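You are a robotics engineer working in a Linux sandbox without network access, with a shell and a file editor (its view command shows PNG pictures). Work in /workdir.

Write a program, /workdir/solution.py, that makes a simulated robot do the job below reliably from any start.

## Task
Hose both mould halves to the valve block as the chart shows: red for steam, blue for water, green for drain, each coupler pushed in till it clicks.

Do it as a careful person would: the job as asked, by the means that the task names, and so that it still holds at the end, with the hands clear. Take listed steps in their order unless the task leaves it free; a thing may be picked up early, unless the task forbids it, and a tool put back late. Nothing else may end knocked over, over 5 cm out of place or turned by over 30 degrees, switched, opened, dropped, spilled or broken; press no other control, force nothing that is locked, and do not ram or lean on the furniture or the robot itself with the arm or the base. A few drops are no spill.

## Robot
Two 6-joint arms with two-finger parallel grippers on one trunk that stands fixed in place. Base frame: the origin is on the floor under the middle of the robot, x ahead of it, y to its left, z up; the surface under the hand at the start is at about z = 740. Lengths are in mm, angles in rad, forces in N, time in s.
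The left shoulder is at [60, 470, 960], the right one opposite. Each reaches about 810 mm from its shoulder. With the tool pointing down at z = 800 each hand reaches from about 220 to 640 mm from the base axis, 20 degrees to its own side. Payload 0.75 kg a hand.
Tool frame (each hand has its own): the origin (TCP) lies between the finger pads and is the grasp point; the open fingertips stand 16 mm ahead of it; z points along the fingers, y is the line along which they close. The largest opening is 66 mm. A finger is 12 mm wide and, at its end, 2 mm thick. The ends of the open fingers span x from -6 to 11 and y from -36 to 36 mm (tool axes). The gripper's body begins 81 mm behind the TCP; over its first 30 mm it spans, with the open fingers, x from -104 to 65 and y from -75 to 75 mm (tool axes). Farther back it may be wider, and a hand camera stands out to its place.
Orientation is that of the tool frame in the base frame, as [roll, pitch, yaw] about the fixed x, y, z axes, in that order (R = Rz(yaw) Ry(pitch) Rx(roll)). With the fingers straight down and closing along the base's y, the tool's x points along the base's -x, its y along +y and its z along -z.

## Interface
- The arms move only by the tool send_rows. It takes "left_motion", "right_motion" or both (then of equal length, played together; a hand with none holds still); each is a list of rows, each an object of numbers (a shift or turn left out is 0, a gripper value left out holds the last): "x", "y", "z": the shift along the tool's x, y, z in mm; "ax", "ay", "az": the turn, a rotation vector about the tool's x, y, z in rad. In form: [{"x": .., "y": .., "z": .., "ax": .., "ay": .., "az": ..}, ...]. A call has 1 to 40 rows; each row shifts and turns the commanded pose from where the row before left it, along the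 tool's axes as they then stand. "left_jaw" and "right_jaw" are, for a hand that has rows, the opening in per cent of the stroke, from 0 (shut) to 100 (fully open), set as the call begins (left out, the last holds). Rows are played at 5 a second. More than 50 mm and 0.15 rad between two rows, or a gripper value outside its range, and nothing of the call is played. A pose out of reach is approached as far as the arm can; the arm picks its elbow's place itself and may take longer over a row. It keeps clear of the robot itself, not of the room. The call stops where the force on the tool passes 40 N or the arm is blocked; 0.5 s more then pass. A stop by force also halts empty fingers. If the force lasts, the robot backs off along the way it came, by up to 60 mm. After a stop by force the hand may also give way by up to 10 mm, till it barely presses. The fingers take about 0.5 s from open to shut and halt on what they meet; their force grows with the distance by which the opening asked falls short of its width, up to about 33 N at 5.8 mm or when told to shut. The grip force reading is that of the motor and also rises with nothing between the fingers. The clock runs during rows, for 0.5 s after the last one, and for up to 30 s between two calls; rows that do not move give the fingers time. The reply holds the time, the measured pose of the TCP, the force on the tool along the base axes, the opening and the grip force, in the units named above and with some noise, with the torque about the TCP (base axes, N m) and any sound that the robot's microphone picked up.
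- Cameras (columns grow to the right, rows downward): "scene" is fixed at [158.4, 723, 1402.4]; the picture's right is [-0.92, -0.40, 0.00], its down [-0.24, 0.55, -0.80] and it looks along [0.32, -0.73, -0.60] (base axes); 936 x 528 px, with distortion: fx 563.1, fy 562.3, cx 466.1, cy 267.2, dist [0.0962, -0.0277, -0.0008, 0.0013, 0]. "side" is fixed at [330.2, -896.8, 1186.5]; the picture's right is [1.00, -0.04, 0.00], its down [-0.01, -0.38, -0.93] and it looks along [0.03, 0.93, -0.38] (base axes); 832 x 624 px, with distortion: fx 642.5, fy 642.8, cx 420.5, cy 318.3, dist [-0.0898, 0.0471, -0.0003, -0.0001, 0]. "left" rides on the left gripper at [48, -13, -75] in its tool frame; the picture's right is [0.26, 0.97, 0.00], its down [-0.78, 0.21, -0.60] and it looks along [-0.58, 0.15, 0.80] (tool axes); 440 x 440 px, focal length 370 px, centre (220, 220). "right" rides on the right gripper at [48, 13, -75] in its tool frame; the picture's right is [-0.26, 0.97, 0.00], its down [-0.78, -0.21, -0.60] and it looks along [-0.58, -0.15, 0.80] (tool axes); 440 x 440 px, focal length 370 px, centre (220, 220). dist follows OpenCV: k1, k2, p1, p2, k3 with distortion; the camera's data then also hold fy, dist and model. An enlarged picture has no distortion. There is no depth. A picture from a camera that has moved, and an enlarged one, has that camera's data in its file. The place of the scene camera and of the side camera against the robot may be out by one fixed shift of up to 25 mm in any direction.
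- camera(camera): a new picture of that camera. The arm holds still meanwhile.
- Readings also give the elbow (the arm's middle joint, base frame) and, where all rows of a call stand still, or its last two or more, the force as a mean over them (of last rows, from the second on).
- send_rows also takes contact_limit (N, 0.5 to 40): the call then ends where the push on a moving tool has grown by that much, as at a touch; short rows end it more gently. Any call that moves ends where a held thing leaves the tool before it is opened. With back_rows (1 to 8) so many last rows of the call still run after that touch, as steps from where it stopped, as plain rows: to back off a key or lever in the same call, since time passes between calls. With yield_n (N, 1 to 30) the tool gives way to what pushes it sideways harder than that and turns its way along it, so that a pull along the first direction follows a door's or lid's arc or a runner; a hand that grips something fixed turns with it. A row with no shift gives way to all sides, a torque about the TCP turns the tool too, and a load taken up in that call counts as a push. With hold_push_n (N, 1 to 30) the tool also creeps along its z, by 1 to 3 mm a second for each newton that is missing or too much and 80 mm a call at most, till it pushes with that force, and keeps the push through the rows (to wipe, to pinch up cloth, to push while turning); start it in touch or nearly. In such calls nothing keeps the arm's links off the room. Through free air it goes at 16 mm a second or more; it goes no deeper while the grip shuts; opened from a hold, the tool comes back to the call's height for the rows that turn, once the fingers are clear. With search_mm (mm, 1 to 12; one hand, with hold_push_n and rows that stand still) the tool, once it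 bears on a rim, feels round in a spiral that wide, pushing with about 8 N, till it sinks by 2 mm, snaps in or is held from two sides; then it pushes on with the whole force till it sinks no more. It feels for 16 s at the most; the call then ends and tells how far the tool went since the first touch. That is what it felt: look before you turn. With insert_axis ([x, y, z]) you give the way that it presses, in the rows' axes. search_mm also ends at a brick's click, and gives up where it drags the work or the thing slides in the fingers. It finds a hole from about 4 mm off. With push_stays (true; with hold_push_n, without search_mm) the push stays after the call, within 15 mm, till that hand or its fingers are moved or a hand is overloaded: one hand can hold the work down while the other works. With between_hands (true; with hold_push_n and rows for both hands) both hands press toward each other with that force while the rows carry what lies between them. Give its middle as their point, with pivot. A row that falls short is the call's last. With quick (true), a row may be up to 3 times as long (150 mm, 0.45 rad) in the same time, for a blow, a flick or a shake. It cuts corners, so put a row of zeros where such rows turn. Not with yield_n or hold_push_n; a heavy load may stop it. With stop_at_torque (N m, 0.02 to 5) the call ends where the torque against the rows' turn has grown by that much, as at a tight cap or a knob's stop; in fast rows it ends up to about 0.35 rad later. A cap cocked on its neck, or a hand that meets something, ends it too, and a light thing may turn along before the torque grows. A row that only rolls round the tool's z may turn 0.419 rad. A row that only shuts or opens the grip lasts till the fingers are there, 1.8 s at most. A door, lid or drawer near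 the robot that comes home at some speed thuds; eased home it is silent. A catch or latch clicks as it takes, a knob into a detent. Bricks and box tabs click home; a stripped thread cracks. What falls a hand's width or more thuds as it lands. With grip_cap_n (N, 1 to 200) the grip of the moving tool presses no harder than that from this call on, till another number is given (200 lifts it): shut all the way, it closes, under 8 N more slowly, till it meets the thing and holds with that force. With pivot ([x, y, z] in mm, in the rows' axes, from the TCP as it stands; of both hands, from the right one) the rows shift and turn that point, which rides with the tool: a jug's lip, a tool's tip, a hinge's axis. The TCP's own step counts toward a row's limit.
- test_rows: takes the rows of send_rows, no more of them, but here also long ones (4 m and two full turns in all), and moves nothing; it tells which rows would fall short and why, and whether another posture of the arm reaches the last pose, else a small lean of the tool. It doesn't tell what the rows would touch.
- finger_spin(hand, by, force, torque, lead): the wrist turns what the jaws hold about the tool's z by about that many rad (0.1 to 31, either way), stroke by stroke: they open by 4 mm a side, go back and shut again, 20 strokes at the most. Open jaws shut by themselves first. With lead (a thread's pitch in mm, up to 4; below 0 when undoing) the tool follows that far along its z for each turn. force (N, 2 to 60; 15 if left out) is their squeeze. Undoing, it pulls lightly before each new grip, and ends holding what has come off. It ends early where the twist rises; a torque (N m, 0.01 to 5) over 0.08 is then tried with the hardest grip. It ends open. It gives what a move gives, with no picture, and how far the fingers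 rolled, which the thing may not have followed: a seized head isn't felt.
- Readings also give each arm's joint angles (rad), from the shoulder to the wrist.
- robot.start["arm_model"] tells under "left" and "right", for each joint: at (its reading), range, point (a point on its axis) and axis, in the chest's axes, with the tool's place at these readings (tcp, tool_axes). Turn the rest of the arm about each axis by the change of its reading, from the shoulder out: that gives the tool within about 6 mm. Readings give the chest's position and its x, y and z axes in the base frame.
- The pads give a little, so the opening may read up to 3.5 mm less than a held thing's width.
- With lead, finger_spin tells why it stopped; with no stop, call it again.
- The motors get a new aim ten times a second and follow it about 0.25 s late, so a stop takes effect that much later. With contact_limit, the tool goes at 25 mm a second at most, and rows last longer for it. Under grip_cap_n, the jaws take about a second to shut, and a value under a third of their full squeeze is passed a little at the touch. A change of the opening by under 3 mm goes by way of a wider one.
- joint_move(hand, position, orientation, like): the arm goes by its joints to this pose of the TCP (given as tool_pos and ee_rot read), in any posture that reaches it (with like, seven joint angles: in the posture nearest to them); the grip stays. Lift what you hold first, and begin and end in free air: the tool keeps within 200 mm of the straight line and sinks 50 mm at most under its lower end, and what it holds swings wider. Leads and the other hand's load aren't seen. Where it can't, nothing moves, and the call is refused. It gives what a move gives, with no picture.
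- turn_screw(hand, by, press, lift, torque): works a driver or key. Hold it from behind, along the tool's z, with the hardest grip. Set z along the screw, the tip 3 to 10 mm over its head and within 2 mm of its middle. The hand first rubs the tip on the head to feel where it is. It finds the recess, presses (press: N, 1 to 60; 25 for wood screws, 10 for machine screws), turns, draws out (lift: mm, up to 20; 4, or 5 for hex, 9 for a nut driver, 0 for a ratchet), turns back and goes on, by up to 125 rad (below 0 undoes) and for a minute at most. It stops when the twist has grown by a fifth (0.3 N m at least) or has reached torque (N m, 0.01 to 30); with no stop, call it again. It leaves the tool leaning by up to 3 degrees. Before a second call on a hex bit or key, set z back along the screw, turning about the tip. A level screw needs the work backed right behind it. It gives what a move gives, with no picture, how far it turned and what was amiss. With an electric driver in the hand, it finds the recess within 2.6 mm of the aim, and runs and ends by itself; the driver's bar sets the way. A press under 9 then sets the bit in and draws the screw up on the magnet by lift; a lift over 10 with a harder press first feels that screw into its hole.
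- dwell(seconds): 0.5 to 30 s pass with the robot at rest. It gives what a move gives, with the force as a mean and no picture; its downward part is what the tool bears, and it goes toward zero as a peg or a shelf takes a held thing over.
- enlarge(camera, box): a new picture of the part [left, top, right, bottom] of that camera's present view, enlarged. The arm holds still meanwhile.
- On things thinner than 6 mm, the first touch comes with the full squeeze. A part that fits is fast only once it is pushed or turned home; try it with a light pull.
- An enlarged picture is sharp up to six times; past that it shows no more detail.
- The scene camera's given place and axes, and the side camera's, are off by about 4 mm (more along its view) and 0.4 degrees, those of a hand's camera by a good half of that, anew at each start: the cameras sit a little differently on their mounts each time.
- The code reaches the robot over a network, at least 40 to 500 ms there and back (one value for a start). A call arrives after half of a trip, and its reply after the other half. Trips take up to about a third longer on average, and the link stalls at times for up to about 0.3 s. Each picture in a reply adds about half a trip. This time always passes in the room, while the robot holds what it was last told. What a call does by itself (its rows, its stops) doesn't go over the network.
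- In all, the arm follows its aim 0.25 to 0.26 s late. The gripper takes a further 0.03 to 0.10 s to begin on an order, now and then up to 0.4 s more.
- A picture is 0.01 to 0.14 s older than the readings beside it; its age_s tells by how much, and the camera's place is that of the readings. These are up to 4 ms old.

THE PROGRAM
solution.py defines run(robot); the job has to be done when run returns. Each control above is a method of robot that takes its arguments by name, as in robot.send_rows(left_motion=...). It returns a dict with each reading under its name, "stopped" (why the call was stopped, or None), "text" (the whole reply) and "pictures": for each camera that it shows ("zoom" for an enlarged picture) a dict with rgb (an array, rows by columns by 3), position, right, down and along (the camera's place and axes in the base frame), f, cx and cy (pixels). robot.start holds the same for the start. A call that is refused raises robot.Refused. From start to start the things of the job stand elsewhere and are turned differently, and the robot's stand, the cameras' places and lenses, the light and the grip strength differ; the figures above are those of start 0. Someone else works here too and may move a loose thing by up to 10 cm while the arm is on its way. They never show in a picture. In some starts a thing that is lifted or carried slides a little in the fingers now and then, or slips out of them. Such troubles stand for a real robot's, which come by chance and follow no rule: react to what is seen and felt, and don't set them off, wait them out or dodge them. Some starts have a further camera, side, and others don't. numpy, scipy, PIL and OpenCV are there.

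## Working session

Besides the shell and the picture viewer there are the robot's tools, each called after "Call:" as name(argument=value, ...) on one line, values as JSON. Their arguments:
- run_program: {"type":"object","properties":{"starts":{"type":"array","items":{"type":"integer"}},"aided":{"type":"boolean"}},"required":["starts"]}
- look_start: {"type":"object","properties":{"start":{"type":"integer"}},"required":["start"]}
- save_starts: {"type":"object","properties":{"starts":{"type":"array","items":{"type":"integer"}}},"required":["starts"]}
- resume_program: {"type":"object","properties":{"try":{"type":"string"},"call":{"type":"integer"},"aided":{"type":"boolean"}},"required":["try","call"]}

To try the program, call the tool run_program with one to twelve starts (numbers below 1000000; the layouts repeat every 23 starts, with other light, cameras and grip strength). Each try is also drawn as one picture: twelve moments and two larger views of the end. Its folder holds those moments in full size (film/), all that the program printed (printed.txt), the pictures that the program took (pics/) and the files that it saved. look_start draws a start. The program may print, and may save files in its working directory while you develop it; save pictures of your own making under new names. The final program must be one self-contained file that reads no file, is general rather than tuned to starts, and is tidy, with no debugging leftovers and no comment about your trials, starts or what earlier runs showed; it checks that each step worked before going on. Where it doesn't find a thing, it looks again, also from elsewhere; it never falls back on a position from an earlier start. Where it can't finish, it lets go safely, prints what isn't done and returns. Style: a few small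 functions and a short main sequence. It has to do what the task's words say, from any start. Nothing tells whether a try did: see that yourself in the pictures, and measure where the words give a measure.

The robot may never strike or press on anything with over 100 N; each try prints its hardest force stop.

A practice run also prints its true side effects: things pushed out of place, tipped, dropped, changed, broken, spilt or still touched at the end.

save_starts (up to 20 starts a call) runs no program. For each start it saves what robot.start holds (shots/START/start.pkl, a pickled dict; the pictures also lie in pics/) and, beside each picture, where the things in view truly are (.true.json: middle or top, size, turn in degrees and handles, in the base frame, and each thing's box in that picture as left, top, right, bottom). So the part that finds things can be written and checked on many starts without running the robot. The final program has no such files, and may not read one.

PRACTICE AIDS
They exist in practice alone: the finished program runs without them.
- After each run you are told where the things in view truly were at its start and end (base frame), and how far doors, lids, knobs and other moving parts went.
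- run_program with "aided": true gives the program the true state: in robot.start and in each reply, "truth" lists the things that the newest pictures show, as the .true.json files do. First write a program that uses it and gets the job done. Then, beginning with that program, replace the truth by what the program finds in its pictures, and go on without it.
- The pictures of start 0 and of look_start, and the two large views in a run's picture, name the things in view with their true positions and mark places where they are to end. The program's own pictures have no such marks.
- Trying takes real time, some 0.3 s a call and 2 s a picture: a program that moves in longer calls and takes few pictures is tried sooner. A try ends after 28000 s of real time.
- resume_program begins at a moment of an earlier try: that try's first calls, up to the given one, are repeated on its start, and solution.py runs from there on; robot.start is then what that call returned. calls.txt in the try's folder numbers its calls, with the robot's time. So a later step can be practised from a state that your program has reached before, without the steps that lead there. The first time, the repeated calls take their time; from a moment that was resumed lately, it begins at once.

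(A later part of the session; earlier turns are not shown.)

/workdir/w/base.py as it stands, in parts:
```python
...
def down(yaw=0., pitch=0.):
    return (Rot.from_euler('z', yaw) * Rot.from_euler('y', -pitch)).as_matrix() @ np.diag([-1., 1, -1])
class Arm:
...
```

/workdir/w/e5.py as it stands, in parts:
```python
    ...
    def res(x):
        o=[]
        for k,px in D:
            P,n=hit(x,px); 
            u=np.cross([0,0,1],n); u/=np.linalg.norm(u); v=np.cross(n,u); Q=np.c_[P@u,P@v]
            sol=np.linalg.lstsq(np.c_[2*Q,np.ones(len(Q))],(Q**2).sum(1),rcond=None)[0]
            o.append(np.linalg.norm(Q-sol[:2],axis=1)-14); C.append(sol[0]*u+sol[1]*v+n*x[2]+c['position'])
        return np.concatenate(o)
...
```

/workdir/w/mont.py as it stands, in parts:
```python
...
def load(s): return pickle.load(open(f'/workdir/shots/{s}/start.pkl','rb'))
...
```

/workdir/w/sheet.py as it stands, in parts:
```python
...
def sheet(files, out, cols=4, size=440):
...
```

View /workdir/w/a.jpg

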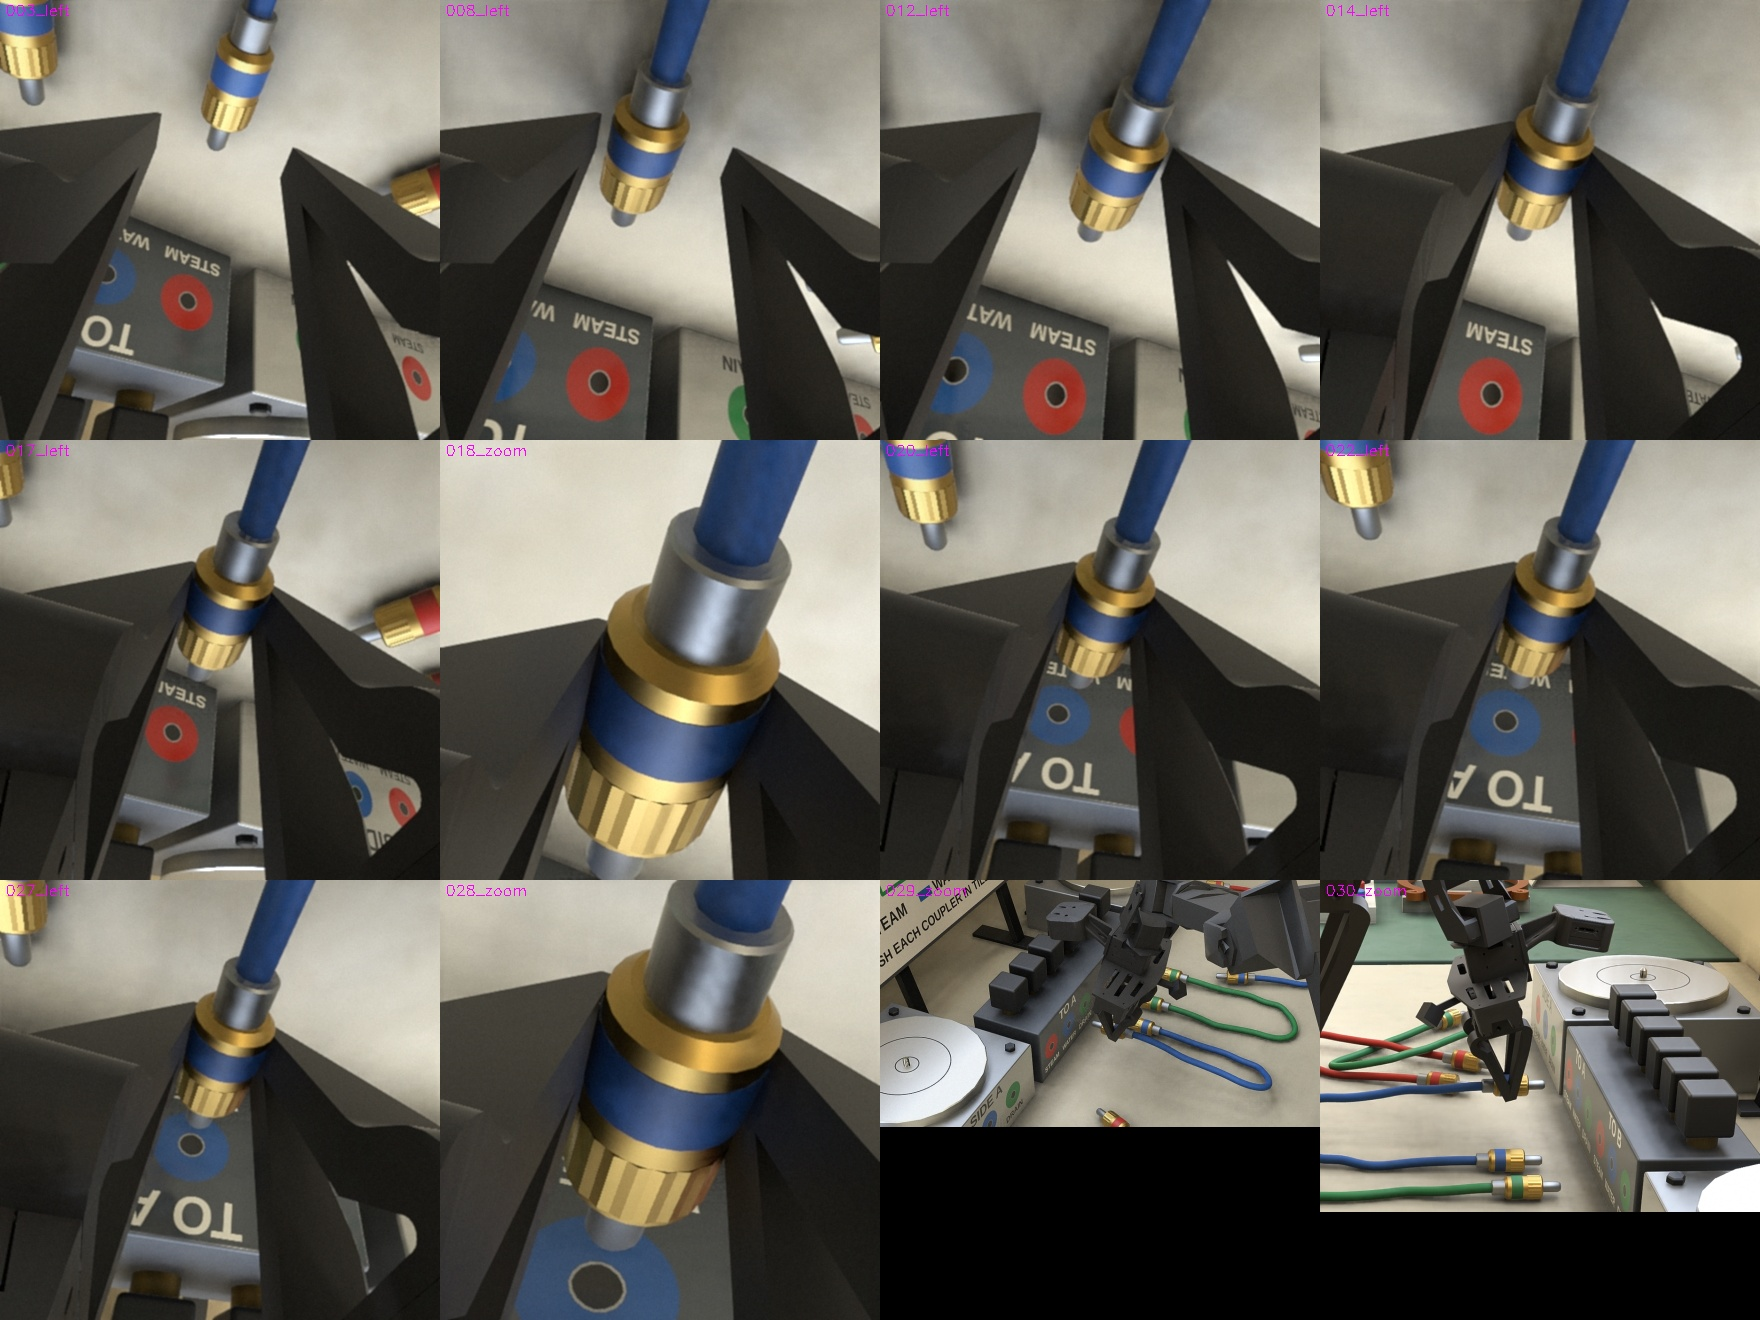

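```bash
cd /workdir; cat w/base.py > solution.py; cat >> solution.py <<'EOF'
def run(robot):
    L, Rr = Arm(robot, 'left'), Arm(robot, 'right')
    log = [robot.start['arm_model']]
    rng = np.random.default_rng(0)
    Rr.go([300, -350, 1000], down())
    def go(p, R, **kw):
        r = L.go(p, R, **kw); log.append((L.cp.copy(), L.cR.copy(), {k: v for k, v in r.items() if k not in ('truth', 'pictures')}))
    for c in ([440, 60, 830], [440, 280, 830]):
        c = np.array(c, float); R = down(0, .25)
        go(c, R)
        for i in range(10):
            go(c + rng.uniform(-25, 25, 3), Rot.from_rotvec(rng.uniform(-.08, .08, 3)).as_matrix() @ R)
        go(c, R)
        for i in range(3): go(c, R, still=4)
        for i in range(10): go(L.cp + [0, 0, 3], R)
        for i in range(10): go(L.cp + [0, 0, -3], R)
        for i in range(6): go(L.cp + [3, 0, 0], R)
        for i in range(6): go(L.cp + [-3, 0, 0], R)
    pickle.dump(log, open('log.pkl', 'wb'))
EOF
```

```text
(no output)
```

Call:
run_program(starts=[0,5])

```text
start 0: the program ran to its end; ended at 86 s after 95 calls; force stops 0; side effects: none; picture: runs/005_start0/film.png
truly, at the start (base frame, mm): green hose middle [367.0, 251.0, 752.0]; green coupler middle [428.0, 351.0, 749.0], turned -47.0 degrees; green coupler middle [466.0, 316.0, 750.0], turned -40.0 degrees; red hose middle [320.0, 234.0, 749.0]; red coupler middle [438.0, 214.0, 750.0], turned -117.0 degrees; red coupler middle [409.0, 156.0, 749.0], turned -112.0 degrees; blue hose middle [317.0, -11.0, 745.0]; blue coupler middle [416.0, 57.0, 749.0], turned -73.0 degrees; blue coupler middle [437.0, -11.0, 749.0], turned -73.0 degrees; green hose middle [342.0, -106.0, 745.0]; green coupler middle [457.0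, -70.0, 749.0], turned -90.0 degrees; green coupler middle [457.0, -142.0, 749.0], turned -90.0 degrees; blue hose middle [273.0, -248.0, 745.0]; blue coupler middle [369.0, -176.0, 749.0], turned -70.0 degrees; blue coupler middle [393.0, -244.0, 749.0], turned -70.0 degrees; red hose middle [362.0, -413.0, 745.0]
truly, at the end (base frame, mm): green hose middle [367.0, 251.0, 752.0]; green coupler middle [428.0, 351.0, 749.0], turned -47.0 degrees; green coupler middle [466.0, 316.0, 750.0], turned -40.0 degrees; red hose middle [320.0, 234.0, 749.0]; red coupler middle [438.0, 214.0, 750.0], turned -117.0 degrees; red coupler middle [409.0, 156.0, 749.0], turned -112.0 degrees; blue hose middle [317.0, -11.0, 745.0]; blue coupler middle [416.0, 57.0, 749.0], turned -73.0 degrees; blue coupler middle [437.0, -11.0, 749.0], turned -73.0 degrees; green hose middle [342.0, -106.0, 745.0]; green coupler middle [457.0, -70.0, 749.0], turned -90.0 degrees; green coupler middle [457.0, -142.0, 749.0], turned -90.0 degrees; blue hose middle [273.0, -248.0, 745.0]; blue coupler middle [369.0, -176.0, 749.0], turned -70.0 degrees; blue coupler middle [393.0, -244.0, 749.0], turned -70.0 degrees; red hose middle [362.0, -413.0, 745.0]
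1.2 -1.9] rot [-0.48  0.52 -0.15] F [-1.9, 0.0, 0.6] w 66.0 0.1 None [] None
left t 71.0 cmd [440. 280. 851.] err [-0.7 -1.9  1.2] rot [-0.7   0.11 -0.09] F [-0.4, 0.0, 1.4] w 66.0 0.0 None [] None
left t 71.8 cmd [440. 280. 848.] err [ 0.2 -2.6  3. ] rot [-0.75 -0.06 -0.1 ] F [-0.5, 1.5, 2.7] w 66.0 0.1 None [] None
left t 72.6 cmd [440. 280. 845.] err [ 0.3 -2.5  4.4] rot [-0.86 -0.29 -0.13] F [1.9, -1.0, 3.4] w 66.0 0.2 None [] None
left t 73.4 cmd [440. 280. 842.] err [ 1.  -3.2  5.1] rot [-0.86 -0.29 -0.13] F [1.3, -1.0, 3.2] w 66.0 0.2 None [] None
left t 74.2 cmd [440. 280. 839.] err [ 1.1 -3.   5. ] rot [-0.86 -0.29 -0.13] F [1.5, -0.5, 3.8] w 66.0 0.1 None [] None
left t 75.0 cmd [440. 280. 836.] err [ 1.2 -3.3  4.8] rot [-0.86 -0.29 -0.13] F [2.1, 0.6, 3.4] w 66.0 0.1 None [] None
left t 75.8 cmd [440. 280. 833.] err [ 1.7 -3.5  5. ] rot [-0.86 -0.29 -0.13] F [2.1, 0.1, 3.3] w 66.0 0.1 None [] None
left t 76.5 cmd [440. 280. 830.] err [ 1.9 -3.5  4.7] rot [-0.86 -0.29 -0.13] F [2.4, -1.2, 3.3] w 66.0 0.1 None [] None
left t 77.3 cmd [443. 280. 830.] err [-2.  -3.1  1.3] rot [-0.7   0.11 -0.2 ] F [-4.1, 1.6, 2.1] w 66.0 0.0 None [] None
left t 78.1 cmd [446. 280. 830.] err [-4.3 -2.9 -0.1] rot [-0.59  0.34 -0.18] F [-6.6, 3.3, 0.7] w 66.0 0.1 None [] None
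left t 78.9 cmd [449. 280. 830.] err [-4.4 -1.7  0.4] rot [-0.59  0.34 -0.18] F [-7.9, 3.0, 1.3] w 66.0 0.0 None [] None
left t 79.7 cmd [452. 280. 830.] err [-3.9 -2.   0. ] rot [-0.59  0.23 -0.24] F [-7.5, 2.3, 1.7] w 66.0 0.1 None [] None
left t 80.5 cmd [455. 280. 830.] err [-4.3 -2.6  0.7] rot [-0.59  0.23 -0.24] F [-8.2, 3.0, 1.6] w 66.0 0.0 None [] None
left t 81.3 cmd [458. 280. 830.] err [-3.9 -2.1  0.7] rot [-0.59  0.23 -0.18] F [-6.9, 3.7, 1.3] w 66.0 0.0 None [] None
left t 82.1 cmd [455. 280. 830.] err [-0.6 -2.3  0.8] rot [-0.64  0.23 -0.2 ] F [0.8, -0.7, 1.1] w 66.0 0.0 None [] None
left t 82.8 cmd [452. 280. 830.] err [ 0.  -1.3 -1.5] rot [-0.48  0.4   0.09] F [5.8, -2.6, -1.4] w 66.0 0.1 None [] None
left t 83.6 cmd [449. 280. 830.] err [-0.4 -1.5 -4. ] rot [-0.37  0.63 -0.  ] F [6.8, -2.1, -2.3] w 66.0 0.0 None [] None
left t 84.4 cmd [446. 280. 830.] err [-0.2 -1.  -5.5] rot [-0.26  0.8   0.14] F [8.1, -3.9, -3.8] w 66.0 0.0 None [] None
left t 85.2 cmd [443. 280. 830.] err [ 0.2 -0.8 -5.6] rot [-0.26  0.74  0.14] F [7.4, -3.5, -3.3] w 66.0 0.1 None [] None
left t 86.0 cmd [440. 280. 830.] err [ 0.4 -0.6 -4.9] rot [-0.26  0.74  0.14] F [6.6, -3.1, -3.1] w 66.0 0.0 None [] None

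start 5: the program ran to its end; ended at 109 s after 95 calls; force stops 0; side effects: none; picture: runs/005_start5/film.png
truly, at the start (base frame, mm): green hose middle [318.0, 417.0, 745.0]; green coupler middle [435.0, 390.0, 749.0], turned -120.0 degrees; green coupler middle [399.0, 328.0, 749.0], turned -120.0 degrees; red hose middle [283.0, 165.0, 745.0]; red coupler middle [370.0, 248.0, 749.0], turned -64.0 degrees; red coupler middle [402.0, 184.0, 749.0], turned -64.0 degrees; blue hose middle [280.0, 69.0, 745.0]; blue coupler middle [388.0, 121.0, 749.0], turned -82.0 degrees; blue coupler middle [399.0, 49.0, 749.0], turned -82.0 degrees; green hose middle [272.0, -45.0, 745.0]; green coupler middle [386.0, -6.0, 749.0], turned -88.0 degrees; green coupler middle [388.0, -78.0, 749.0], turned -88.0 degrees; blue hose middle [270.0, -165.0, 745.0]; blue coupler middle [384.0, -126.0, 749.0], turned -88.0 degrees; blue coupler middle [386.0, -198.0, 749.0], turned -88.0 degrees; red hose middle [353.0, -304.0, 745.0]
truly, at the end (base frame, mm): green hose middle [318.0, 417.0, 745.0]; green coupler middle [435.0, 390.0, 749.0], turned -120.0 degrees; green coupler middle [399.0, 328.0, 749.0], turned -120.0 degrees; red hose middle [283.0, 165.0, 745.0]; red coupler middle [370.0, 248.0, 749.0], turned -64.0 degrees; red coupler middle [402.0, 184.0, 749.0], turned -64.0 degrees; blue hose middle [280.0, 69.0, 745.0]; blue coupler middle [388.0, 121.0, 749.0], turned -82.0 degrees; blue coupler middle [399.0, 49.0, 749.0], turned -82.0 degrees; green hose middle [272.0, -45.0, 745.0]; green coupler middle [386.0, -6.0, 749.0], turned -88.0 degrees; green coupler middle [388.0, -78.0, 749.0], turned -88.0 degrees; blue hose middle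 [270.0, -165.0, 745.0]; blue coupler middle [384.0, -126.0, 749.0], turned -88.0 degrees; blue coupler middle [386.0, -198.0, 749.0], turned -88.0 degrees; red hose middle [353.0, -304.0, 745.0]
.9] rot [-0.37  0.63  0.4 ] F [1.1, 0.4, -0.3] w 66.1 0.2 None [] None
left t 89.5 cmd [440. 280. 851.] err [-0.8 -0.4  1.3] rot [-0.48  0.23  0.37] F [-0.3, 1.2, 0.8] w 66.1 0.0 None [] None
left t 90.5 cmd [440. 280. 848.] err [ 0.6 -1.2  3.3] rot [-0.64 -0.12  0.21] F [-1.1, 1.3, 3.1] w 66.1 0.0 None [] None
left t 91.5 cmd [440. 280. 845.] err [ 1.1 -1.6  4.7] rot [-0.75 -0.17  0.13] F [0.4, -0.1, 2.9] w 66.1 0.1 None [] None
left t 92.5 cmd [440. 280. 842.] err [ 1.6 -1.9  4.4] rot [-0.75 -0.29 -0.1 ] F [1.2, 0.0, 3.1] w 66.1 0.0 None [] None
left t 93.5 cmd [440. 280. 839.] err [ 1.7 -1.6  4.7] rot [-0.75 -0.29  0.01] F [1.0, 0.2, 2.7] w 66.1 0.0 None [] None
left t 94.6 cmd [440. 280. 836.] err [ 1.3 -1.8  4.1] rot [-0.75 -0.29  0.01] F [1.1, 0.2, 3.1] w 66.1 0.1 None [] None
left t 95.6 cmd [440. 280. 833.] err [ 1.5 -1.8  4.8] rot [-0.75 -0.29 -0.1 ] F [0.1, 0.5, 2.3] w 66.1 0.1 None [] None
left t 96.6 cmd [440. 280. 830.] err [ 1.9 -2.   4.6] rot [-0.75 -0.29  0.01] F [1.4, 0.1, 3.9] w 66.1 0.1 None [] None
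left t 97.6 cmd [443. 280. 830.] err [-2.1 -1.5  1.2] rot [-0.48  0.11 -0.03] F [-5.4, 2.5, 2.0] w 66.1 0.0 None [] None
left t 98.7 cmd [446. 280. 830.] err [-3.2 -2.6  1.4] rot [-0.48  0.11  0.08] F [-5.9, 2.3, 1.9] w 66.1 0.1 None [] None
left t 99.9 cmd [449. 280. 830.] err [-3.8 -2.9  1.5] rot [-0.48  0.11  0.08] F [-6.5, 2.2, 2.2] w 66.1 0.0 None [] None
left t 100.9 cmd [452. 280. 830.] err [-3.9 -2.6  1.6] rot [-0.59  0.11  0.06] F [-6.6, 2.3, 1.4] w 66.1 0.0 None [] None
left t 101.9 cmd [455. 280. 830.] err [-3.3 -3.1  1. ] rot [-0.48  0.23 -0.03] F [-7.2, 2.5, 1.2] w 66.1 0.2 None [] None
left t 102.9 cmd [458. 280. 830.] err [-3.8 -3.5  0.9] rot [-0.48  0.23 -0.03] F [-7.0, 2.1, 1.3] w 66.1 0.1 None [] None
left t 103.9 cmd [455. 280. 830.] err [-0.4 -3.2  1. ] rot [-0.48  0.23 -0.03] F [-0.3, -0.6, 1.4] w 66.1 0.0 None [] None
left t 105.0 cmd [452. 280. 830.] err [ 1.2 -2.3 -0.4] rot [-0.37  0.29 -0.  ] F [4.1, -1.8, 0.4] w 66.1 0.0 None [] None
left t 106.0 cmd [449. 280. 830.] err [ 1.  -0.6 -3.3] rot [-0.31  0.63  0.13] F [6.3, -2.1, -2.5] w 66.1 0.0 None [] None
left t 107.0 cmd [446. 280. 830.] err [ 0.5 -0.4 -5.1] rot [-0.2   0.8   0.27] F [7.6, -3.2, -2.9] w 66.1 0.0 None [] None
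left t 108.0 cmd [443. 280. 830.] err [ 0.5  0.1 -4.8] rot [-0.09  0.8   0.18] F [7.6, -3.5, -3.6] w 66.1 0.0 None [] None
left t 109.0 cmd [440. 280. 830.] err [ 0.4  0.2 -4.9] rot [-0.09  0.8   0.18] F [7.3, -4.1, -3.7] w 66.1 0.1 None [] None
```

```bash
cd /workdir; cat > w/kin.py <<'EOF'
import pickle, numpy as np
from scipy.spatial.transform import Rotation as Rot
np.set_printoptions(precision=1, suppress=True, linewidth=200)
J6=[0,1,3,4,5,6]
class Kin:
    def __init__(s,m):
        s.at=np.array(m['at'])[J6]; s.pt=np.array(m['point'])[J6]+[0,0,960]; s.ax=np.array(m['axis'])[J6]; s.ax/=np.linalg.norm(s.ax,axis=1)[:,None]
        s.tcp=np.array(m['tcp'])+[0,0,960]; s.R=Rot.from_matrix(np.array(m['tool_axes']).T).as_matrix()
    def fk(s,q):
        R=np.eye(3); t=np.zeros(3); A=[]; P=[]
        for a,p,d in zip(s.ax,s.pt,q-s.at):
            A.append(R@a); P.append(R@p+t)
            M=Rot.from_rotvec(a*d).as_matrix(); t=t+R@(p-M@p); R=R@M
        p=R@s.tcp+t; A=np.array(A)
        return p,R@s.R,np.r_[np.cross(A,p-np.array(P)).T,A.T]
if __name__=='__main__':
  for st in (0,):
    log=pickle.load(open(f'runs/005_start{st}/log.pkl','rb')); K=Kin(log[0]['left']); q0=None
    for cp,cR,r in log[1:62]:
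        q=np.array(r['left_joint angles'])[J6]; p=np.array(r['left_tool_pos']); R=Rot.from_euler('xyz',r['left_ee_rot']).as_matrix()
        pk,Rk,J=K.fk(q)
        e=np.linalg.solve(J,np.r_[cp-p,Rot.from_matrix(cR@R.T).as_rotvec()])
        tau=J.T@np.r_[np.array(r['left_force'])/1000,r['left_moment']]
        print('fkerr',pk-p,'dq',((q-q0)*1e3 if q0 is not None else q).round().astype(int),'\te',e*1e3,'\ttau',tau.round(2).tolist()); q0=q
    print(J)
EOF
python3 w/kin.py
```

```text
fkerr [ 0.1 -0.3  0.2] dq [1 1 1 0 1 1] 	e [ -0.2  -9.3  18.9 -15.  -16.6   9.6] 	tau [-0.49, 0.66, 3.02, 0.14, 2.26, 0.03]
fkerr [ 0.3  0.2 -0. ] dq [-23  68 -50  80 -40  10] 	e [ -1.9 -10.1  17.2  -6.5 -18.3  13. ] 	tau [-0.35, 1.37, 3.63, -0.02, 2.54, -0.08]
fkerr [-0.3  0.   0.6] dq [   0  -21   -2  -66  128 -133] 	e [  0.4 -34.6  14.  -10.5  -5.5   0.8] 	tau [0.41, 1.11, -1.13, 0.21, -1.47, 0.07]
fkerr [-0.2 -0.2  0.1] dq [   0   44 -164   73   26   51] 	e [-2.1 -4.1  3.7 -2.1 -8.3  7.8] 	tau [-0.29, 1.26, 3.57, -0.04, 2.69, -0.08]
fkerr [-0.3 -0.6  0.1] dq [  18  -68  293  -40 -227   91] 	e [  5.5 -26.   13.7 -12.9 -10.5  13.4] 	tau [0.56, 0.07, -3.01, 0.0, -2.29, -0.05]
fkerr [-0.5 -0.3 -0.4] dq [   7   21 -246  -61  311  -21] 	e [  7.4  10.9 -21.5  -9.4  14.3  -3.3] 	tau [-0.32, 0.73, 3.08, 0.29, 2.47, 0.11]
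fkerr [-0.3  0.1 -1. ] dq [   0   23   91   -6 -175  -23] 	e [-3.2  6.7  7.  -9.3 -6.4 -2.4] 	tau [0.24, -1.66, -1.22, 0.03, -0.32, 0.08]
fkerr [-0.4 -0.3 -0.2] dq [ -37 -145  183   41  -64  -35] 	e [  2.5 -27.7  15.7  -1.7  -4.3  -1.9] 	tau [0.69, -0.11, -2.98, 0.05, -2.23, 0.06]
fkerr [-0.  -0.4 -0.6] dq [  59  134 -173 -103   83  121] 	e [  5.9   1.6  -9.2 -14.3  10.5  13.7] 	tau [-0.42, 1.4, 3.53, 0.25, 2.38, -0.05]
fkerr [-0.   0.2 -0.3] dq [ -47 -152  222  164 -104 -173] 	e [  0.9 -29.1  22.2   0.4  -6.9  -3.7] 	tau [0.51, -0.63, -3.58, -0.02, -2.42, 0.04]
fkerr [ 0.3 -0.   0.2] dq [  66  117 -180 -151   71  105] 	e [  7.5   6.   -6.6 -11.4   1.7  13.3] 	tau [-0.59, 1.02, 3.36, 0.17, 2.34, -0.06]
fkerr [-0.1 -0.  -0. ] dq [-47  -3  35  53 -26   8] 	e [  4.2 -28.7  13.8  -0.5  -1.9   9.9] 	tau [-0.03, -0.41, -3.57, -0.38, -2.69, -0.1]
fkerr [-0.3 -0.2 -0.6] dq [ 0 -2  4  2 -4  0] 	e [  4.5 -25.6   9.6  -2.1   1.3   8.9] 	tau [0.94, -0.26, -3.25, -0.05, -2.47, -0.08]
fkerr [-0.3 -0.3  0.3] dq [ 0 -2  1  0  0  0] 	e [  4.6 -25.4   8.9  -2.    1.9   8.9] 	tau [0.84, -0.69, -3.19, -0.15, -2.25, -0.13]
fkerr [-0.2 -0.3  0.1] dq [0 0 0 0 0 0] 	e [  4.5 -24.9   8.6  -2.    1.6   8.8] 	tau [0.13, 0.2, -2.13, -0.22, -1.73, -0.11]
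fkerr [-0.1 -0.3  0. ] dq [ 0 -3  0  0  6  0] 	e [  4.9 -25.3   4.6  -2.7   3.9   7.7] 	tau [0.07, 1.11, -1.32, -0.12, -1.54, -0.1]
fkerr [-0.2 -0.4  0.5] dq [ 0 -4 -1  5 12 -1] 	e [  4.5 -28.1   5.8  -5.   -4.    6.4] 	tau [-0.1, 2.47, 1.7, 0.19, 0.34, 0.07]
fkerr [-0.4 -0.1 -0. ] dq [ 0 -2  0  2  7  0] 	e [  4.1 -28.7   1.2  -4.4  -0.8   2.7] 	tau [0.09, 3.03, 1.75, 0.23, 0.15, 0.05]
fkerr [-0.3  0.1  0.3] dq [ 0 -7  0  0  5  0] 	e [  3.9 -26.9  -0.5  -4.    0.5   2.3] 	tau [0.06, 2.49, 0.85, 0.13, -0.35, 0.03]
fkerr [-0.  -0.2 -0.3] dq [ 0 -1 -2  0  5  0] 	e [  3.9 -28.7  -1.8  -4.1   0.4  -0.4] 	tau [-0.31, 3.29, 2.0, 0.11, 0.24, 0.04]
fkerr [-0.  -0.1 -0.2] dq [ 0 -7  0  1  7 -2] 	e [  4.1 -26.4  -4.1  -5.   -0.3   0.3] 	tau [-0.02, 2.35, 1.11, 0.14, -0.12, 0.07]
fkerr [ 0.1 -0.1  0.1] dq [  0  -2 -11   0  14  -2] 	e [  4.4 -27.4   1.2  -5.5  -4.4   1.6] 	tau [-0.23, 2.55, 1.42, 0.08, 0.08, 0.05]
fkerr [ 0.1 -0.2  0.1] dq [ 0 -5 -3  2  6 -2] 	e [  3.9 -26.7   1.1  -4.6  -4.6   0.7] 	tau [-0.04, 2.57, 1.41, 0.16, 0.04, 0.05]
fkerr [ 0.   0.1 -0.1] dq [ 0 -2 -4  0  7 -1] 	e [  3.8 -28.6   2.6  -4.5  -4.2   0.5] 	tau [-0.47, 2.4, 1.44, 0.05, 0.14, 0.07]
fkerr [-0.2  0.1  0.3] dq [ 0 -5 -3  2  8  0] 	e [  3.8 -28.3   2.3  -4.3  -4.4  -0.6] 	tau [-0.36, 2.46, 1.45, 0.03, 0.13, 0.03]
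fkerr [-0.2  0.3 -0.3] dq [ 0  0  0  0 -3  0] 	e [  3.7 -23.1   5.1  -5.8  -7.8   1.5] 	tau [-0.64, 1.03, -0.2, -0.2, -0.5, 0.04]
fkerr [ 0.2 -0.  -0.1] dq [ 0  0 -2  0 -4  0] 	e [  3.9 -18.7   9.1  -7.4 -11.6   3.9] 	tau [0.24, 1.78, 1.13, 0.24, 0.27, 0.05]
fkerr [ 0.2  0.  -0. ] dq [  0   0   0   0 -10   0] 	e [  3.3 -14.6  11.8  -6.5  -8.    3.2] 	tau [-0.22, -0.12, -1.2, -0.15, -0.86, -0.02]
fkerr [ 0.   0.2 -0. ] dq [ 0  0  0  0 -7  0] 	e [  3.2 -11.6  16.9  -7.   -9.3   5.8] 	tau [0.58, -0.84, -2.35, -0.01, -1.55, -0.02]
fkerr [ 0.5  0.2 -0.2] dq [ 0  0  5 -2 -9  0] 	e [ 3.5 -6.1 13.1 -9.4 -6.5  9.7] 	tau [0.27, -1.31, -2.22, -0.09, -1.23, -0.03]
fkerr [0.6 0.2 0.2] dq [ 0  0  0  0 -5  0] 	e [ 2.7 -2.7 16.  -8.  -8.2  8.4] 	tau [-0.17, -1.08, -1.66, -0.23, -0.84, -0.07]
fkerr [ 0.5  0.7 -0.8] dq [ 0  2  6 -2 -9  1] 	e [ 2.9  1.  13.3 -8.7 -5.   8.2] 	tau [-0.18, -1.61, -0.75, -0.14, 0.12, -0.03]
fkerr [0.1 0.4 0.3] dq [ 0  1  1  0 -5  2] 	e [ 3.   1.6 16.1 -7.4 -6.9  9.3] 	tau [-0.12, -1.79, -1.58, -0.23, -0.47, -0.05]
fkerr [0.5 0.5 0.1] dq [ 0  2  6 -1 -7  2] 	e [ 3.1  4.6 12.3 -9.3 -7.2 10.3] 	tau [-0.16, -1.9, -1.65, -0.18, -0.51, -0.03]
fkerr [0.2 0.2 0.1] dq [ 0  5  3  0 -9  2] 	e [ 2.9  3.9 11.6 -7.2 -4.7  8.8] 	tau [-0.17, -2.01, -1.43, -0.2, -0.27, -0.05]
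fkerr [0.1 0.2 0.4] dq [0 5 0 0 0 0] 	e [-1.2  4.7 -0.4 -6.4 -0.2  2.3] 	tau [-0.29, -0.12, 1.43, 0.03, 1.18, 0.0]
fkerr [0.2 0.  0.3] dq [ 0  7 -7  0  5 -2] 	e [-5.4  5.7 -8.2 -5.2  0.6  0.4] 	tau [0.02, 0.59, 3.23, 0.27, 2.34, 0.05]
fkerr [ 0.4  0.5 -0.4] dq [ -7   6 -10   0   4  -7] 	e [ -3.4   7.9 -11.4  -4.1   2.2  -0.4] 	tau [-0.3, 0.74, 3.25, 0.22, 2.29, 0.09]
fkerr [-0.2  0.   0.3] dq [ -3  10 -20   3   9  -7] 	e [-3.5  3.8 -4.9 -5.3 -0.8  0.5] 	tau [-0.74, 1.13, 3.43, 0.11, 2.32, 0.08]
fkerr [ 0.1 -0.   0.4] dq [ -4   7 -12   0   3  -7] 	e [-3.7  4.  -6.8 -5.4  1.2  2.1] 	tau [-0.12, 1.07, 3.4, 0.24, 2.33, 0.03]
fkerr [-0.7  0.2 -0.3] dq [ -3   9 -17   4   9  -7] 	e [-4.7  2.2 -1.5 -5.6 -2.5  1.7] 	tau [-0.15, 0.76, 3.25, 0.25, 2.36, 0.05]
fkerr [-0.8  0.3 -0.3] dq [0 0 0 0 0 0] 	e [-0.4 -5.8 13.7 -7.1 -8.7  7.9] 	tau [-0.01, -0.42, -0.72, -0.06, -0.35, 0.03]
fkerr [-0.3 -0.3  0.1] dq [  0   0  15  -2 -11   5] 	e [  4.2 -11.9   9.3  -8.   -2.8   9.1] 	tau [0.02, -0.92, -2.6, -0.19, -1.73, -0.06]
fkerr [ 0.1 -0.2  0.1] dq [ 2  0 14 -2 -5  7] 	e [  6.1 -19.4  10.   -8.4  -5.    9. ] 	tau [0.07, -0.62, -3.14, -0.21, -2.25, -0.01]
fkerr [-0.1  0.5 -0.3] dq [ 3  0  9  0 -3  5] 	e [  7.  -26.9  16.5 -10.1  -7.   11.6] 	tau [0.33, -0.58, -3.42, -0.18, -2.53, -0.07]
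fkerr [-0.4 -0.1  0.1] dq [ 7 -9 16 -3 -7  7] 	e [  5.2 -25.2  12.7  -7.3  -5.    8. ] 	tau [0.17, -0.39, -3.62, -0.25, -2.72, -0.06]
fkerr [0.3 0.2 0.8] dq [ 5 -9 16 -2 -7  9] 	e [  3.6 -23.1   7.4  -7.7  -0.9   8. ] 	tau [0.51, 0.15, -3.19, -0.06, -2.59, -0.05]
fkerr [-0.2  0.6 -0.5] dq [-370 -425  754   30 -395 -326] 	e [  2.9  -9.2   3.4 -20.6  -1.8  17.1] 	tau [-0.06, 0.55, -1.76, -0.04, -1.11, 0.06]
fkerr [0.1 0.1 0.2] dq [ 56  29   7 -88 -56 160] 	e [  5.4  12.    7.7 -39.8  -8.1  34.2] 	tau [-0.01, -1.38, -1.24, -0.1, -0.24, -0.02]
fkerr [-0.1  0.2  0.2] dq [-105  -70   96  175  -24 -197] 	e [ -8.3 -16.6   7.  -12.7   1.1   3.3] 	tau [0.05, -0.1, -2.4, -0.02, -1.25, 0.04]
fkerr [0.5 0.1 0.4] dq [  0   0 -48 -56  68  49] 	e [  0.9   5.3 -15.  -27.7  10.4  17.7] 	tau [-0.16, 0.22, 2.16, 0.03, 1.15, -0.03]
fkerr [-0.4 -0.1 -0.2] dq [  28   53 -143  -14   86   -2] 	e [  4.6   7.5 -15.1 -18.7   6.1   6.2] 	tau [0.04, 0.23, 2.16, 0.31, 1.18, 0.15]
fkerr [-0.5  0.4 -0.3] dq [  46  -54  133 -175  -68  161] 	e [  7.3 -12.8   4.1 -30.7   5.7  25.4] 	tau [0.34, 0.22, -2.11, -0.13, -1.26, -0.03]
fkerr [0.2 0.3 0.3] dq [ -84  141 -136  152   69 -170] 	e [ -2.6   6.3 -15.3 -16.6  10.9   9.6] 	tau [-0.09, 0.72, 2.69, 0.13, 1.36, 0.01]
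fkerr [-0.7 -0.3 -0.5] dq [  44 -202  178  -31  -43  -33] 	e [  7.3  -9.4   0.6 -28.2   2.7  14.6] 	tau [0.18, -0.15, -2.2, 0.1, -1.16, 0.14]
fkerr [ 0.2  0.  -0.2] dq [-32 115 -70   9 -68  70] 	e [ -5.1  15.6 -23.4 -20.7   3.8  15.8] 	tau [-0.27, 0.35, 2.34, -0.07, 1.35, -0.11]
fkerr [-0.5 -0.2  0.1] dq [   0  -98   96  209  -16 -286] 	e [  0.1  -9.5   0.9 -17.2   1.2   7.9] 	tau [-0.19, 0.17, -2.1, -0.01, -1.28, 0.05]
fkerr [-0.  -0.2 -0.2] dq [ -12   54 -173   14  134  -18] 	e [ -5.5   7.7 -12.5 -20.3   2.2   6.6] 	tau [0.16, 0.31, 2.35, 0.12, 1.29, 0.04]
fkerr [-0.6  0.1 -0.5] dq [  61    9   60 -183  -83  257] 	e [  1.5  13.1   4.2 -29.7  -1.6  21.7] 	tau [-0.05, -1.22, -1.12, -0.07, -0.3, -0.01]
fkerr [-0.5  0.2 -0.3] dq [  0   0   3 -11  -4   5] 	e [  1.3  12.5   1.4 -19.7   2.5  17.2] 	tau [0.13, -1.48, -1.53, -0.06, -0.41, -0.04]
fkerr [-0.2  0.1  0. ] dq [0 0 0 0 0 0] 	e [  1.7  12.    1.4 -21.7   1.5  19.1] 	tau [-0.13, -1.04, -1.1, -0.1, -0.29, -0.02]
[[-192.5 -108.3 -337.8  -70.6 -152.7    0. ]
 [-380.6   62.   193.5  -94.1  121.8    0. ]
 [  -0.  -425.9 -272.4  -16.8  -41.8    0. ]
 [   0.     0.5    0.5   -0.7    0.6   -0.3]
 [   0.     0.9    0.9    0.4    0.8    0. ]
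 [  -1.     0.    -0.     0.7    0.1    1. ]]
```

```bash
cd /workdir; cat > w/vis.py <<'EOF'
import numpy as np, cv2
from scipy import ndimage as ndi
from scipy.optimize import least_squares
from scipy.spatial.transform import Rotation as Rot
RED, BLUE, GREEN, BRASS = 1, 2, 3, 4
UP = np.array([0., 0., 1.])
HUE = {0: np.zeros(3), RED: np.array([.82, -.41, -.41]), BLUE: np.array([-.62, -.15, .77]),
       GREEN: np.array([-.68, .73, -.05]), BRASS: np.array([.56, .23, -.79])}
def unit(v): return v / np.linalg.norm(v, axis=-1, keepdims=True)
class View:
    def __init__(s, pic, white):
        s.f, s.c = pic['f'], np.array([pic['cx'], pic['cy']]) - .5
        s.p = np.array(pic['position'], float)
        s.R = Rot.from_matrix(np.array([pic['right'], pic['down'], pic['along']]).T).as_matrix()
        s.rgb = pic['rgb']
        s.img = cv2.GaussianBlur(pic['rgb'].astype(np.float32), (0, 0), .9) / np.float32(white)
        n = s.img + .04
        a, b, lit = np.log(n[..., 0] / n[..., 1]), np.log(n[..., 2] / n[..., 1]), n.max(2) > .17
        s.label = np.select([~lit, (a > .33) & (b > .05 - .5 * a) & (b > -.3), (b > .25) & (a < -.1), (a < -.25) & (b < .05), (b < -.3) & (a > -.05)],
                            [0, RED, BLUE, GREEN, BRASS], 0).astype(np.uint8)
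    def pixel(s, P):
        q = (P - s.p) @ s.R
        return q[..., :2] / q[..., 2:] * s.f + s.c
    def ray(s, px):
        px = np.asarray(px, float)
        return unit(np.concatenate([(px - s.c) / s.f, np.ones(px.shape[:-1] + (1,))], -1) @ s.R.T)
    def at(s, image, px, order=0):
        return ndi.map_coordinates(image, [px[..., 1], px[..., 0]], order=order)
    def edges(s, px, normal, inner, outer, reach):
        u = np.linspace(-reach, reach, 2 * int(max(8, reach * 2)) + 1)
        line = px[:, None] + u[None, :, None] * normal[:, None]
        prof = np.stack([s.at(s.img[..., k], line, 1) for k in range(3)], -1)
        hue = np.array([unit(HUE[i] - HUE[o]) for i, o in zip(inner, outer)])
        g = -np.gradient(np.einsum('nuk,nk->nu', prof, hue), u, axis=1)
        k = g.argmax(1); top = g.max(1)
        w = np.maximum(g - .6 * top[:, None], 0) * (abs(u - u[k][:, None]) < 3)
        found = px + normal * ((w * u).sum(1) / (w.sum(1) + 1e-9))[:, None]
        li, lo = s.at(s.label, found - 3 * normal), s.at(s.label, found + 3 * normal)
        inside = (found > 3).all(1) & (found < np.array(s.label.shape[::-1]) - 4).all(1)
        return found, (top > .008) & (k > 0) & (k < len(u) - 1) & (li == inner) & (lo == outer) & inside
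def frame(axis):
    side = unit(np.cross(UP, axis))
    return side, np.cross(axis, side)
def ring(c, axis, r, t):
    side, up = frame(axis)
    n = np.cos(t)[:, None] * up + np.sin(t)[:, None] * side
    return c + r * n, n
# coupler profile: s from the band's middle
PROF = dict(b0=-4.5, b1=4.5, rb=9.5, rear=-7.3, r=9.35, front=19., rk=9.5)
def coupler_outline(c, axis, eye, colour, P=PROF):
    v = eye - c; side, up = frame(axis)
    t0 = np.arctan2(v @ side, v @ up); far = np.hypot(v @ side, v @ up)
    half = np.arccos(min(9.5 / far, .9)); pts, out, cls = [], [], []
    for s, sign, r, inner, outer in ((P['b0'], -1, P['rb'], colour, BRASS), (P['b1'], 1, P['rb'], colour, BRASS), (P['front'], 1, P['rk'], BRASS, 0)):
        p, n = ring(c + s * axis, axis, r, t0 + np.linspace(-.8, .8, 17) * half)
        pts.append(p); out.append(np.stack([np.cross(axis, n), np.tile(sign * axis, (17, 1))], 1)); cls += [(inner, outer)] * 17
    for ss, r, inner in ((np.linspace(-3, 3, 5), P['rb'], colour), (np.linspace(9.5, 17, 6), P['rk'], BRASS), (np.array([-6.5, -5.5, 5.5, 6.8]), P['r'], BRASS)):
        for sign in (-1, 1):
            p, n = ring(c + ss[:, None] * axis, axis, r, np.full(len(ss), t0 + sign * np.arccos(min(r / far, .9))))
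            pts.append(p); out.append(np.stack([np.tile(axis, (len(ss), 1)), n], 1)); cls += [(inner, 0)] * len(ss)
    return np.concatenate(pts), np.concatenate(out), np.array(cls)
def disc_outline(c, axis, eye, colour, R=13.5):
    p, n = ring(c, axis, R, np.linspace(0, 2 * np.pi, 72, endpoint=False))
    return p, np.stack([np.cross(axis, n), n], 1), np.array([(colour, 0)] * 72)
def direction(yaw, tilt): return np.array([np.cos(yaw) * np.cos(tilt), np.sin(yaw) * np.cos(tilt), np.sin(tilt)])
def fit(view, outline, colour, c, axis, spread, reaches=(4, 2, 1), dbg=None):
    x0 = np.r_[c, np.arctan2(axis[1], axis[0]), np.arcsin(axis[2])]; x = x0.copy()
    model = lambda x: outline(x[:3], direction(*x[3:]), view.p, colour)
    for reach in reaches:
        P, D, cls = model(x); px = view.pixel(P)
        t = unit(view.pixel(P + .1 * D[:, 0]) - px); n = t[:, ::-1] * [1, -1]
        n *= np.sign(((view.pixel(P + .1 * D[:, 1]) - px) * n).sum(1))[:, None]
        scale = view.f / np.linalg.norm(x[:3] - view.p)
        e, ok = view.edges(px, n, cls[:, 0], cls[:, 1], max(2.5, reach * scale))
        if ok.sum() < 10: return x[:3], direction(*x[3:]), 0.
        res = lambda x: ((view.pixel(model(x)[0]) - e) * n).sum(1)[ok] / scale
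        x = least_squares(lambda x: np.r_[res(x), .1 * (x - x0) / spread], x, loss='cauchy', f_scale=.1 * reach + .05, x_scale=[1, 1, 1, .05, .05]).x
    r = res(x)
    if dbg is not None: dbg.append((view.pixel(model(x)[0]), e, ok, r, n, scale))
    return x[:3], direction(*x[3:]), (abs(r) < max(.3, .8 / scale)).sum() / len(ok)
def draw(view, dbg, k=2):
    im = cv2.resize(np.ascontiguousarray(view.rgb[:, :, ::-1]), None, fx=k, fy=k, interpolation=cv2.INTER_CUBIC)
    for px, e, ok, *_ in dbg:
        for a, b, o in zip(px, e, ok):
            cv2.circle(im, tuple(np.int32((a + .5) * k * 4)), 5, (255, 255, 255), -1, shift=2)
            if o: cv2.circle(im, tuple(np.int32((b + .5) * k * 4)), 5, (255, 0, 255), -1, shift=2)
    return im
EOF
cat > w/e6.py <<'EOF'
import pickle, sys, time
sys.path.insert(0,'w'); from sheet import sheet; from vis import *
np.set_printoptions(precision=2, suppress=True, linewidth=200)
log=pickle.load(open('runs/004_start0/log.pkl','rb'))
pics=[list(r['pictures'].values())[0] for r in log]
W=[221,216,200.]; ims=[]
for i in range(0,10):
    v=View(pics[i],W); dbg=[]; t=time.time()
    ang=np.radians(17 if i<6 else 0); ax=direction(ang,0)
    lab,n=ndi.label(ndi.binary_opening(v.label==BLUE,iterations=2))
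    if i>=3:
        Rc=np.array([[.26,.97,0],[-.78,.21,-.6],[-.58,.15,.8]]); c=v.p+v.R@Rc@(np.array([0,0,8.])-[48,-13,-75])
    else: c=np.array([412,57.5,748.])
    c,ax,q=fit(v,coupler_outline,BLUE,c,ax,np.array([5,5,5,.2,.2]),(6,4,2,1),dbg)
    print(i,c,np.degrees([np.arctan2(ax[1],ax[0]),np.arcsin(ax[2])]),round(q,2),'cam',(c-v.p)@v.R,ax@v.R,time.time()-t)
    if i>=6:
        c,ax,q=fit(v,disc_outline,BLUE,np.array([499,49,786.]),direction(0,0),np.array([5,5,5,.2,.2]),(6,4,2,1),dbg)
        print('   port',c,np.degrees([np.arctan2(ax[1],ax[0]),np.arcsin(ax[2])]),round(q,2))
    if i in(0,1,5,6,7,9): ims.append(draw(v,dbg))
sheet(ims,'w/a.jpg',3,660)
EOF
python3 w/e6.py
```

```text
0 [405.88  56.36 747.17] [16.09 -0.47] 0.64 cam [  6.92 -51.49 126.83] [-0.26  0.6   0.76] 0.16913843154907227
1 [406.58  57.8  746.58] [16.56 -0.25] 0.65 cam [ -3.63 -20.92  98.02] [-0.26  0.61  0.75] 0.13372397422790527
2 [406.25  57.18 747.32] [16.18 -0.88] 0.72 cam [  5.3  -15.76  93.12] [-0.26  0.59  0.77] 0.14347219467163086
3 [406.38  55.07 751.52] [ 17.45 -12.23] 0.26 cam [  1.55 -14.01  89.26] [-0.22  0.43  0.88] 0.4211552143096924
4 [405.82  58.95 808.59] [ 30.02 -34.14] 0.38 cam [-2.11 -8.41 88.24] [-0.01  0.1   1.  ] 0.25634241104125977
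5 [404.35  58.14 810.1 ] [ 30.6  -34.84] 0.4 cam [-2.16 -8.25 86.05] [0.   0.09 1.  ] 0.381943941116333
6 [424.24  51.87 797.6 ] [-0.25 -0.24] 0.63 cam [  1.94 -14.3   90.9 ] [-0.26  0.6   0.76] 0.14224004745483398
   port [496.96  50.63 787.86] [-0.79 -1.65] 0.76
7 [437.8   50.55 787.65] [-0.33 -0.54] 0.63 cam [  1.96 -14.29  90.36] [-0.26  0.6   0.76] 0.14397931098937988
   port [499.76  51.37 786.79] [-0.83 -1.56] 0.88
8 [450.34  50.44 787.8 ] [-0.27 -0.25] 0.64 cam [  1.96 -14.29  90.81] [-0.26  0.6   0.76] 0.14773321151733398
   port [500.4   51.11 787.12] [-0.8  -1.64] 0.71
9 [450.49  50.43 787.69] [-0.09 -0.17] 0.63 cam [  1.92 -14.29  90.99] [-0.25  0.61  0.76] 0.13832974433898926
   port [504.11  52.52 783.7 ] [-6.64  1.16] 0.33
```

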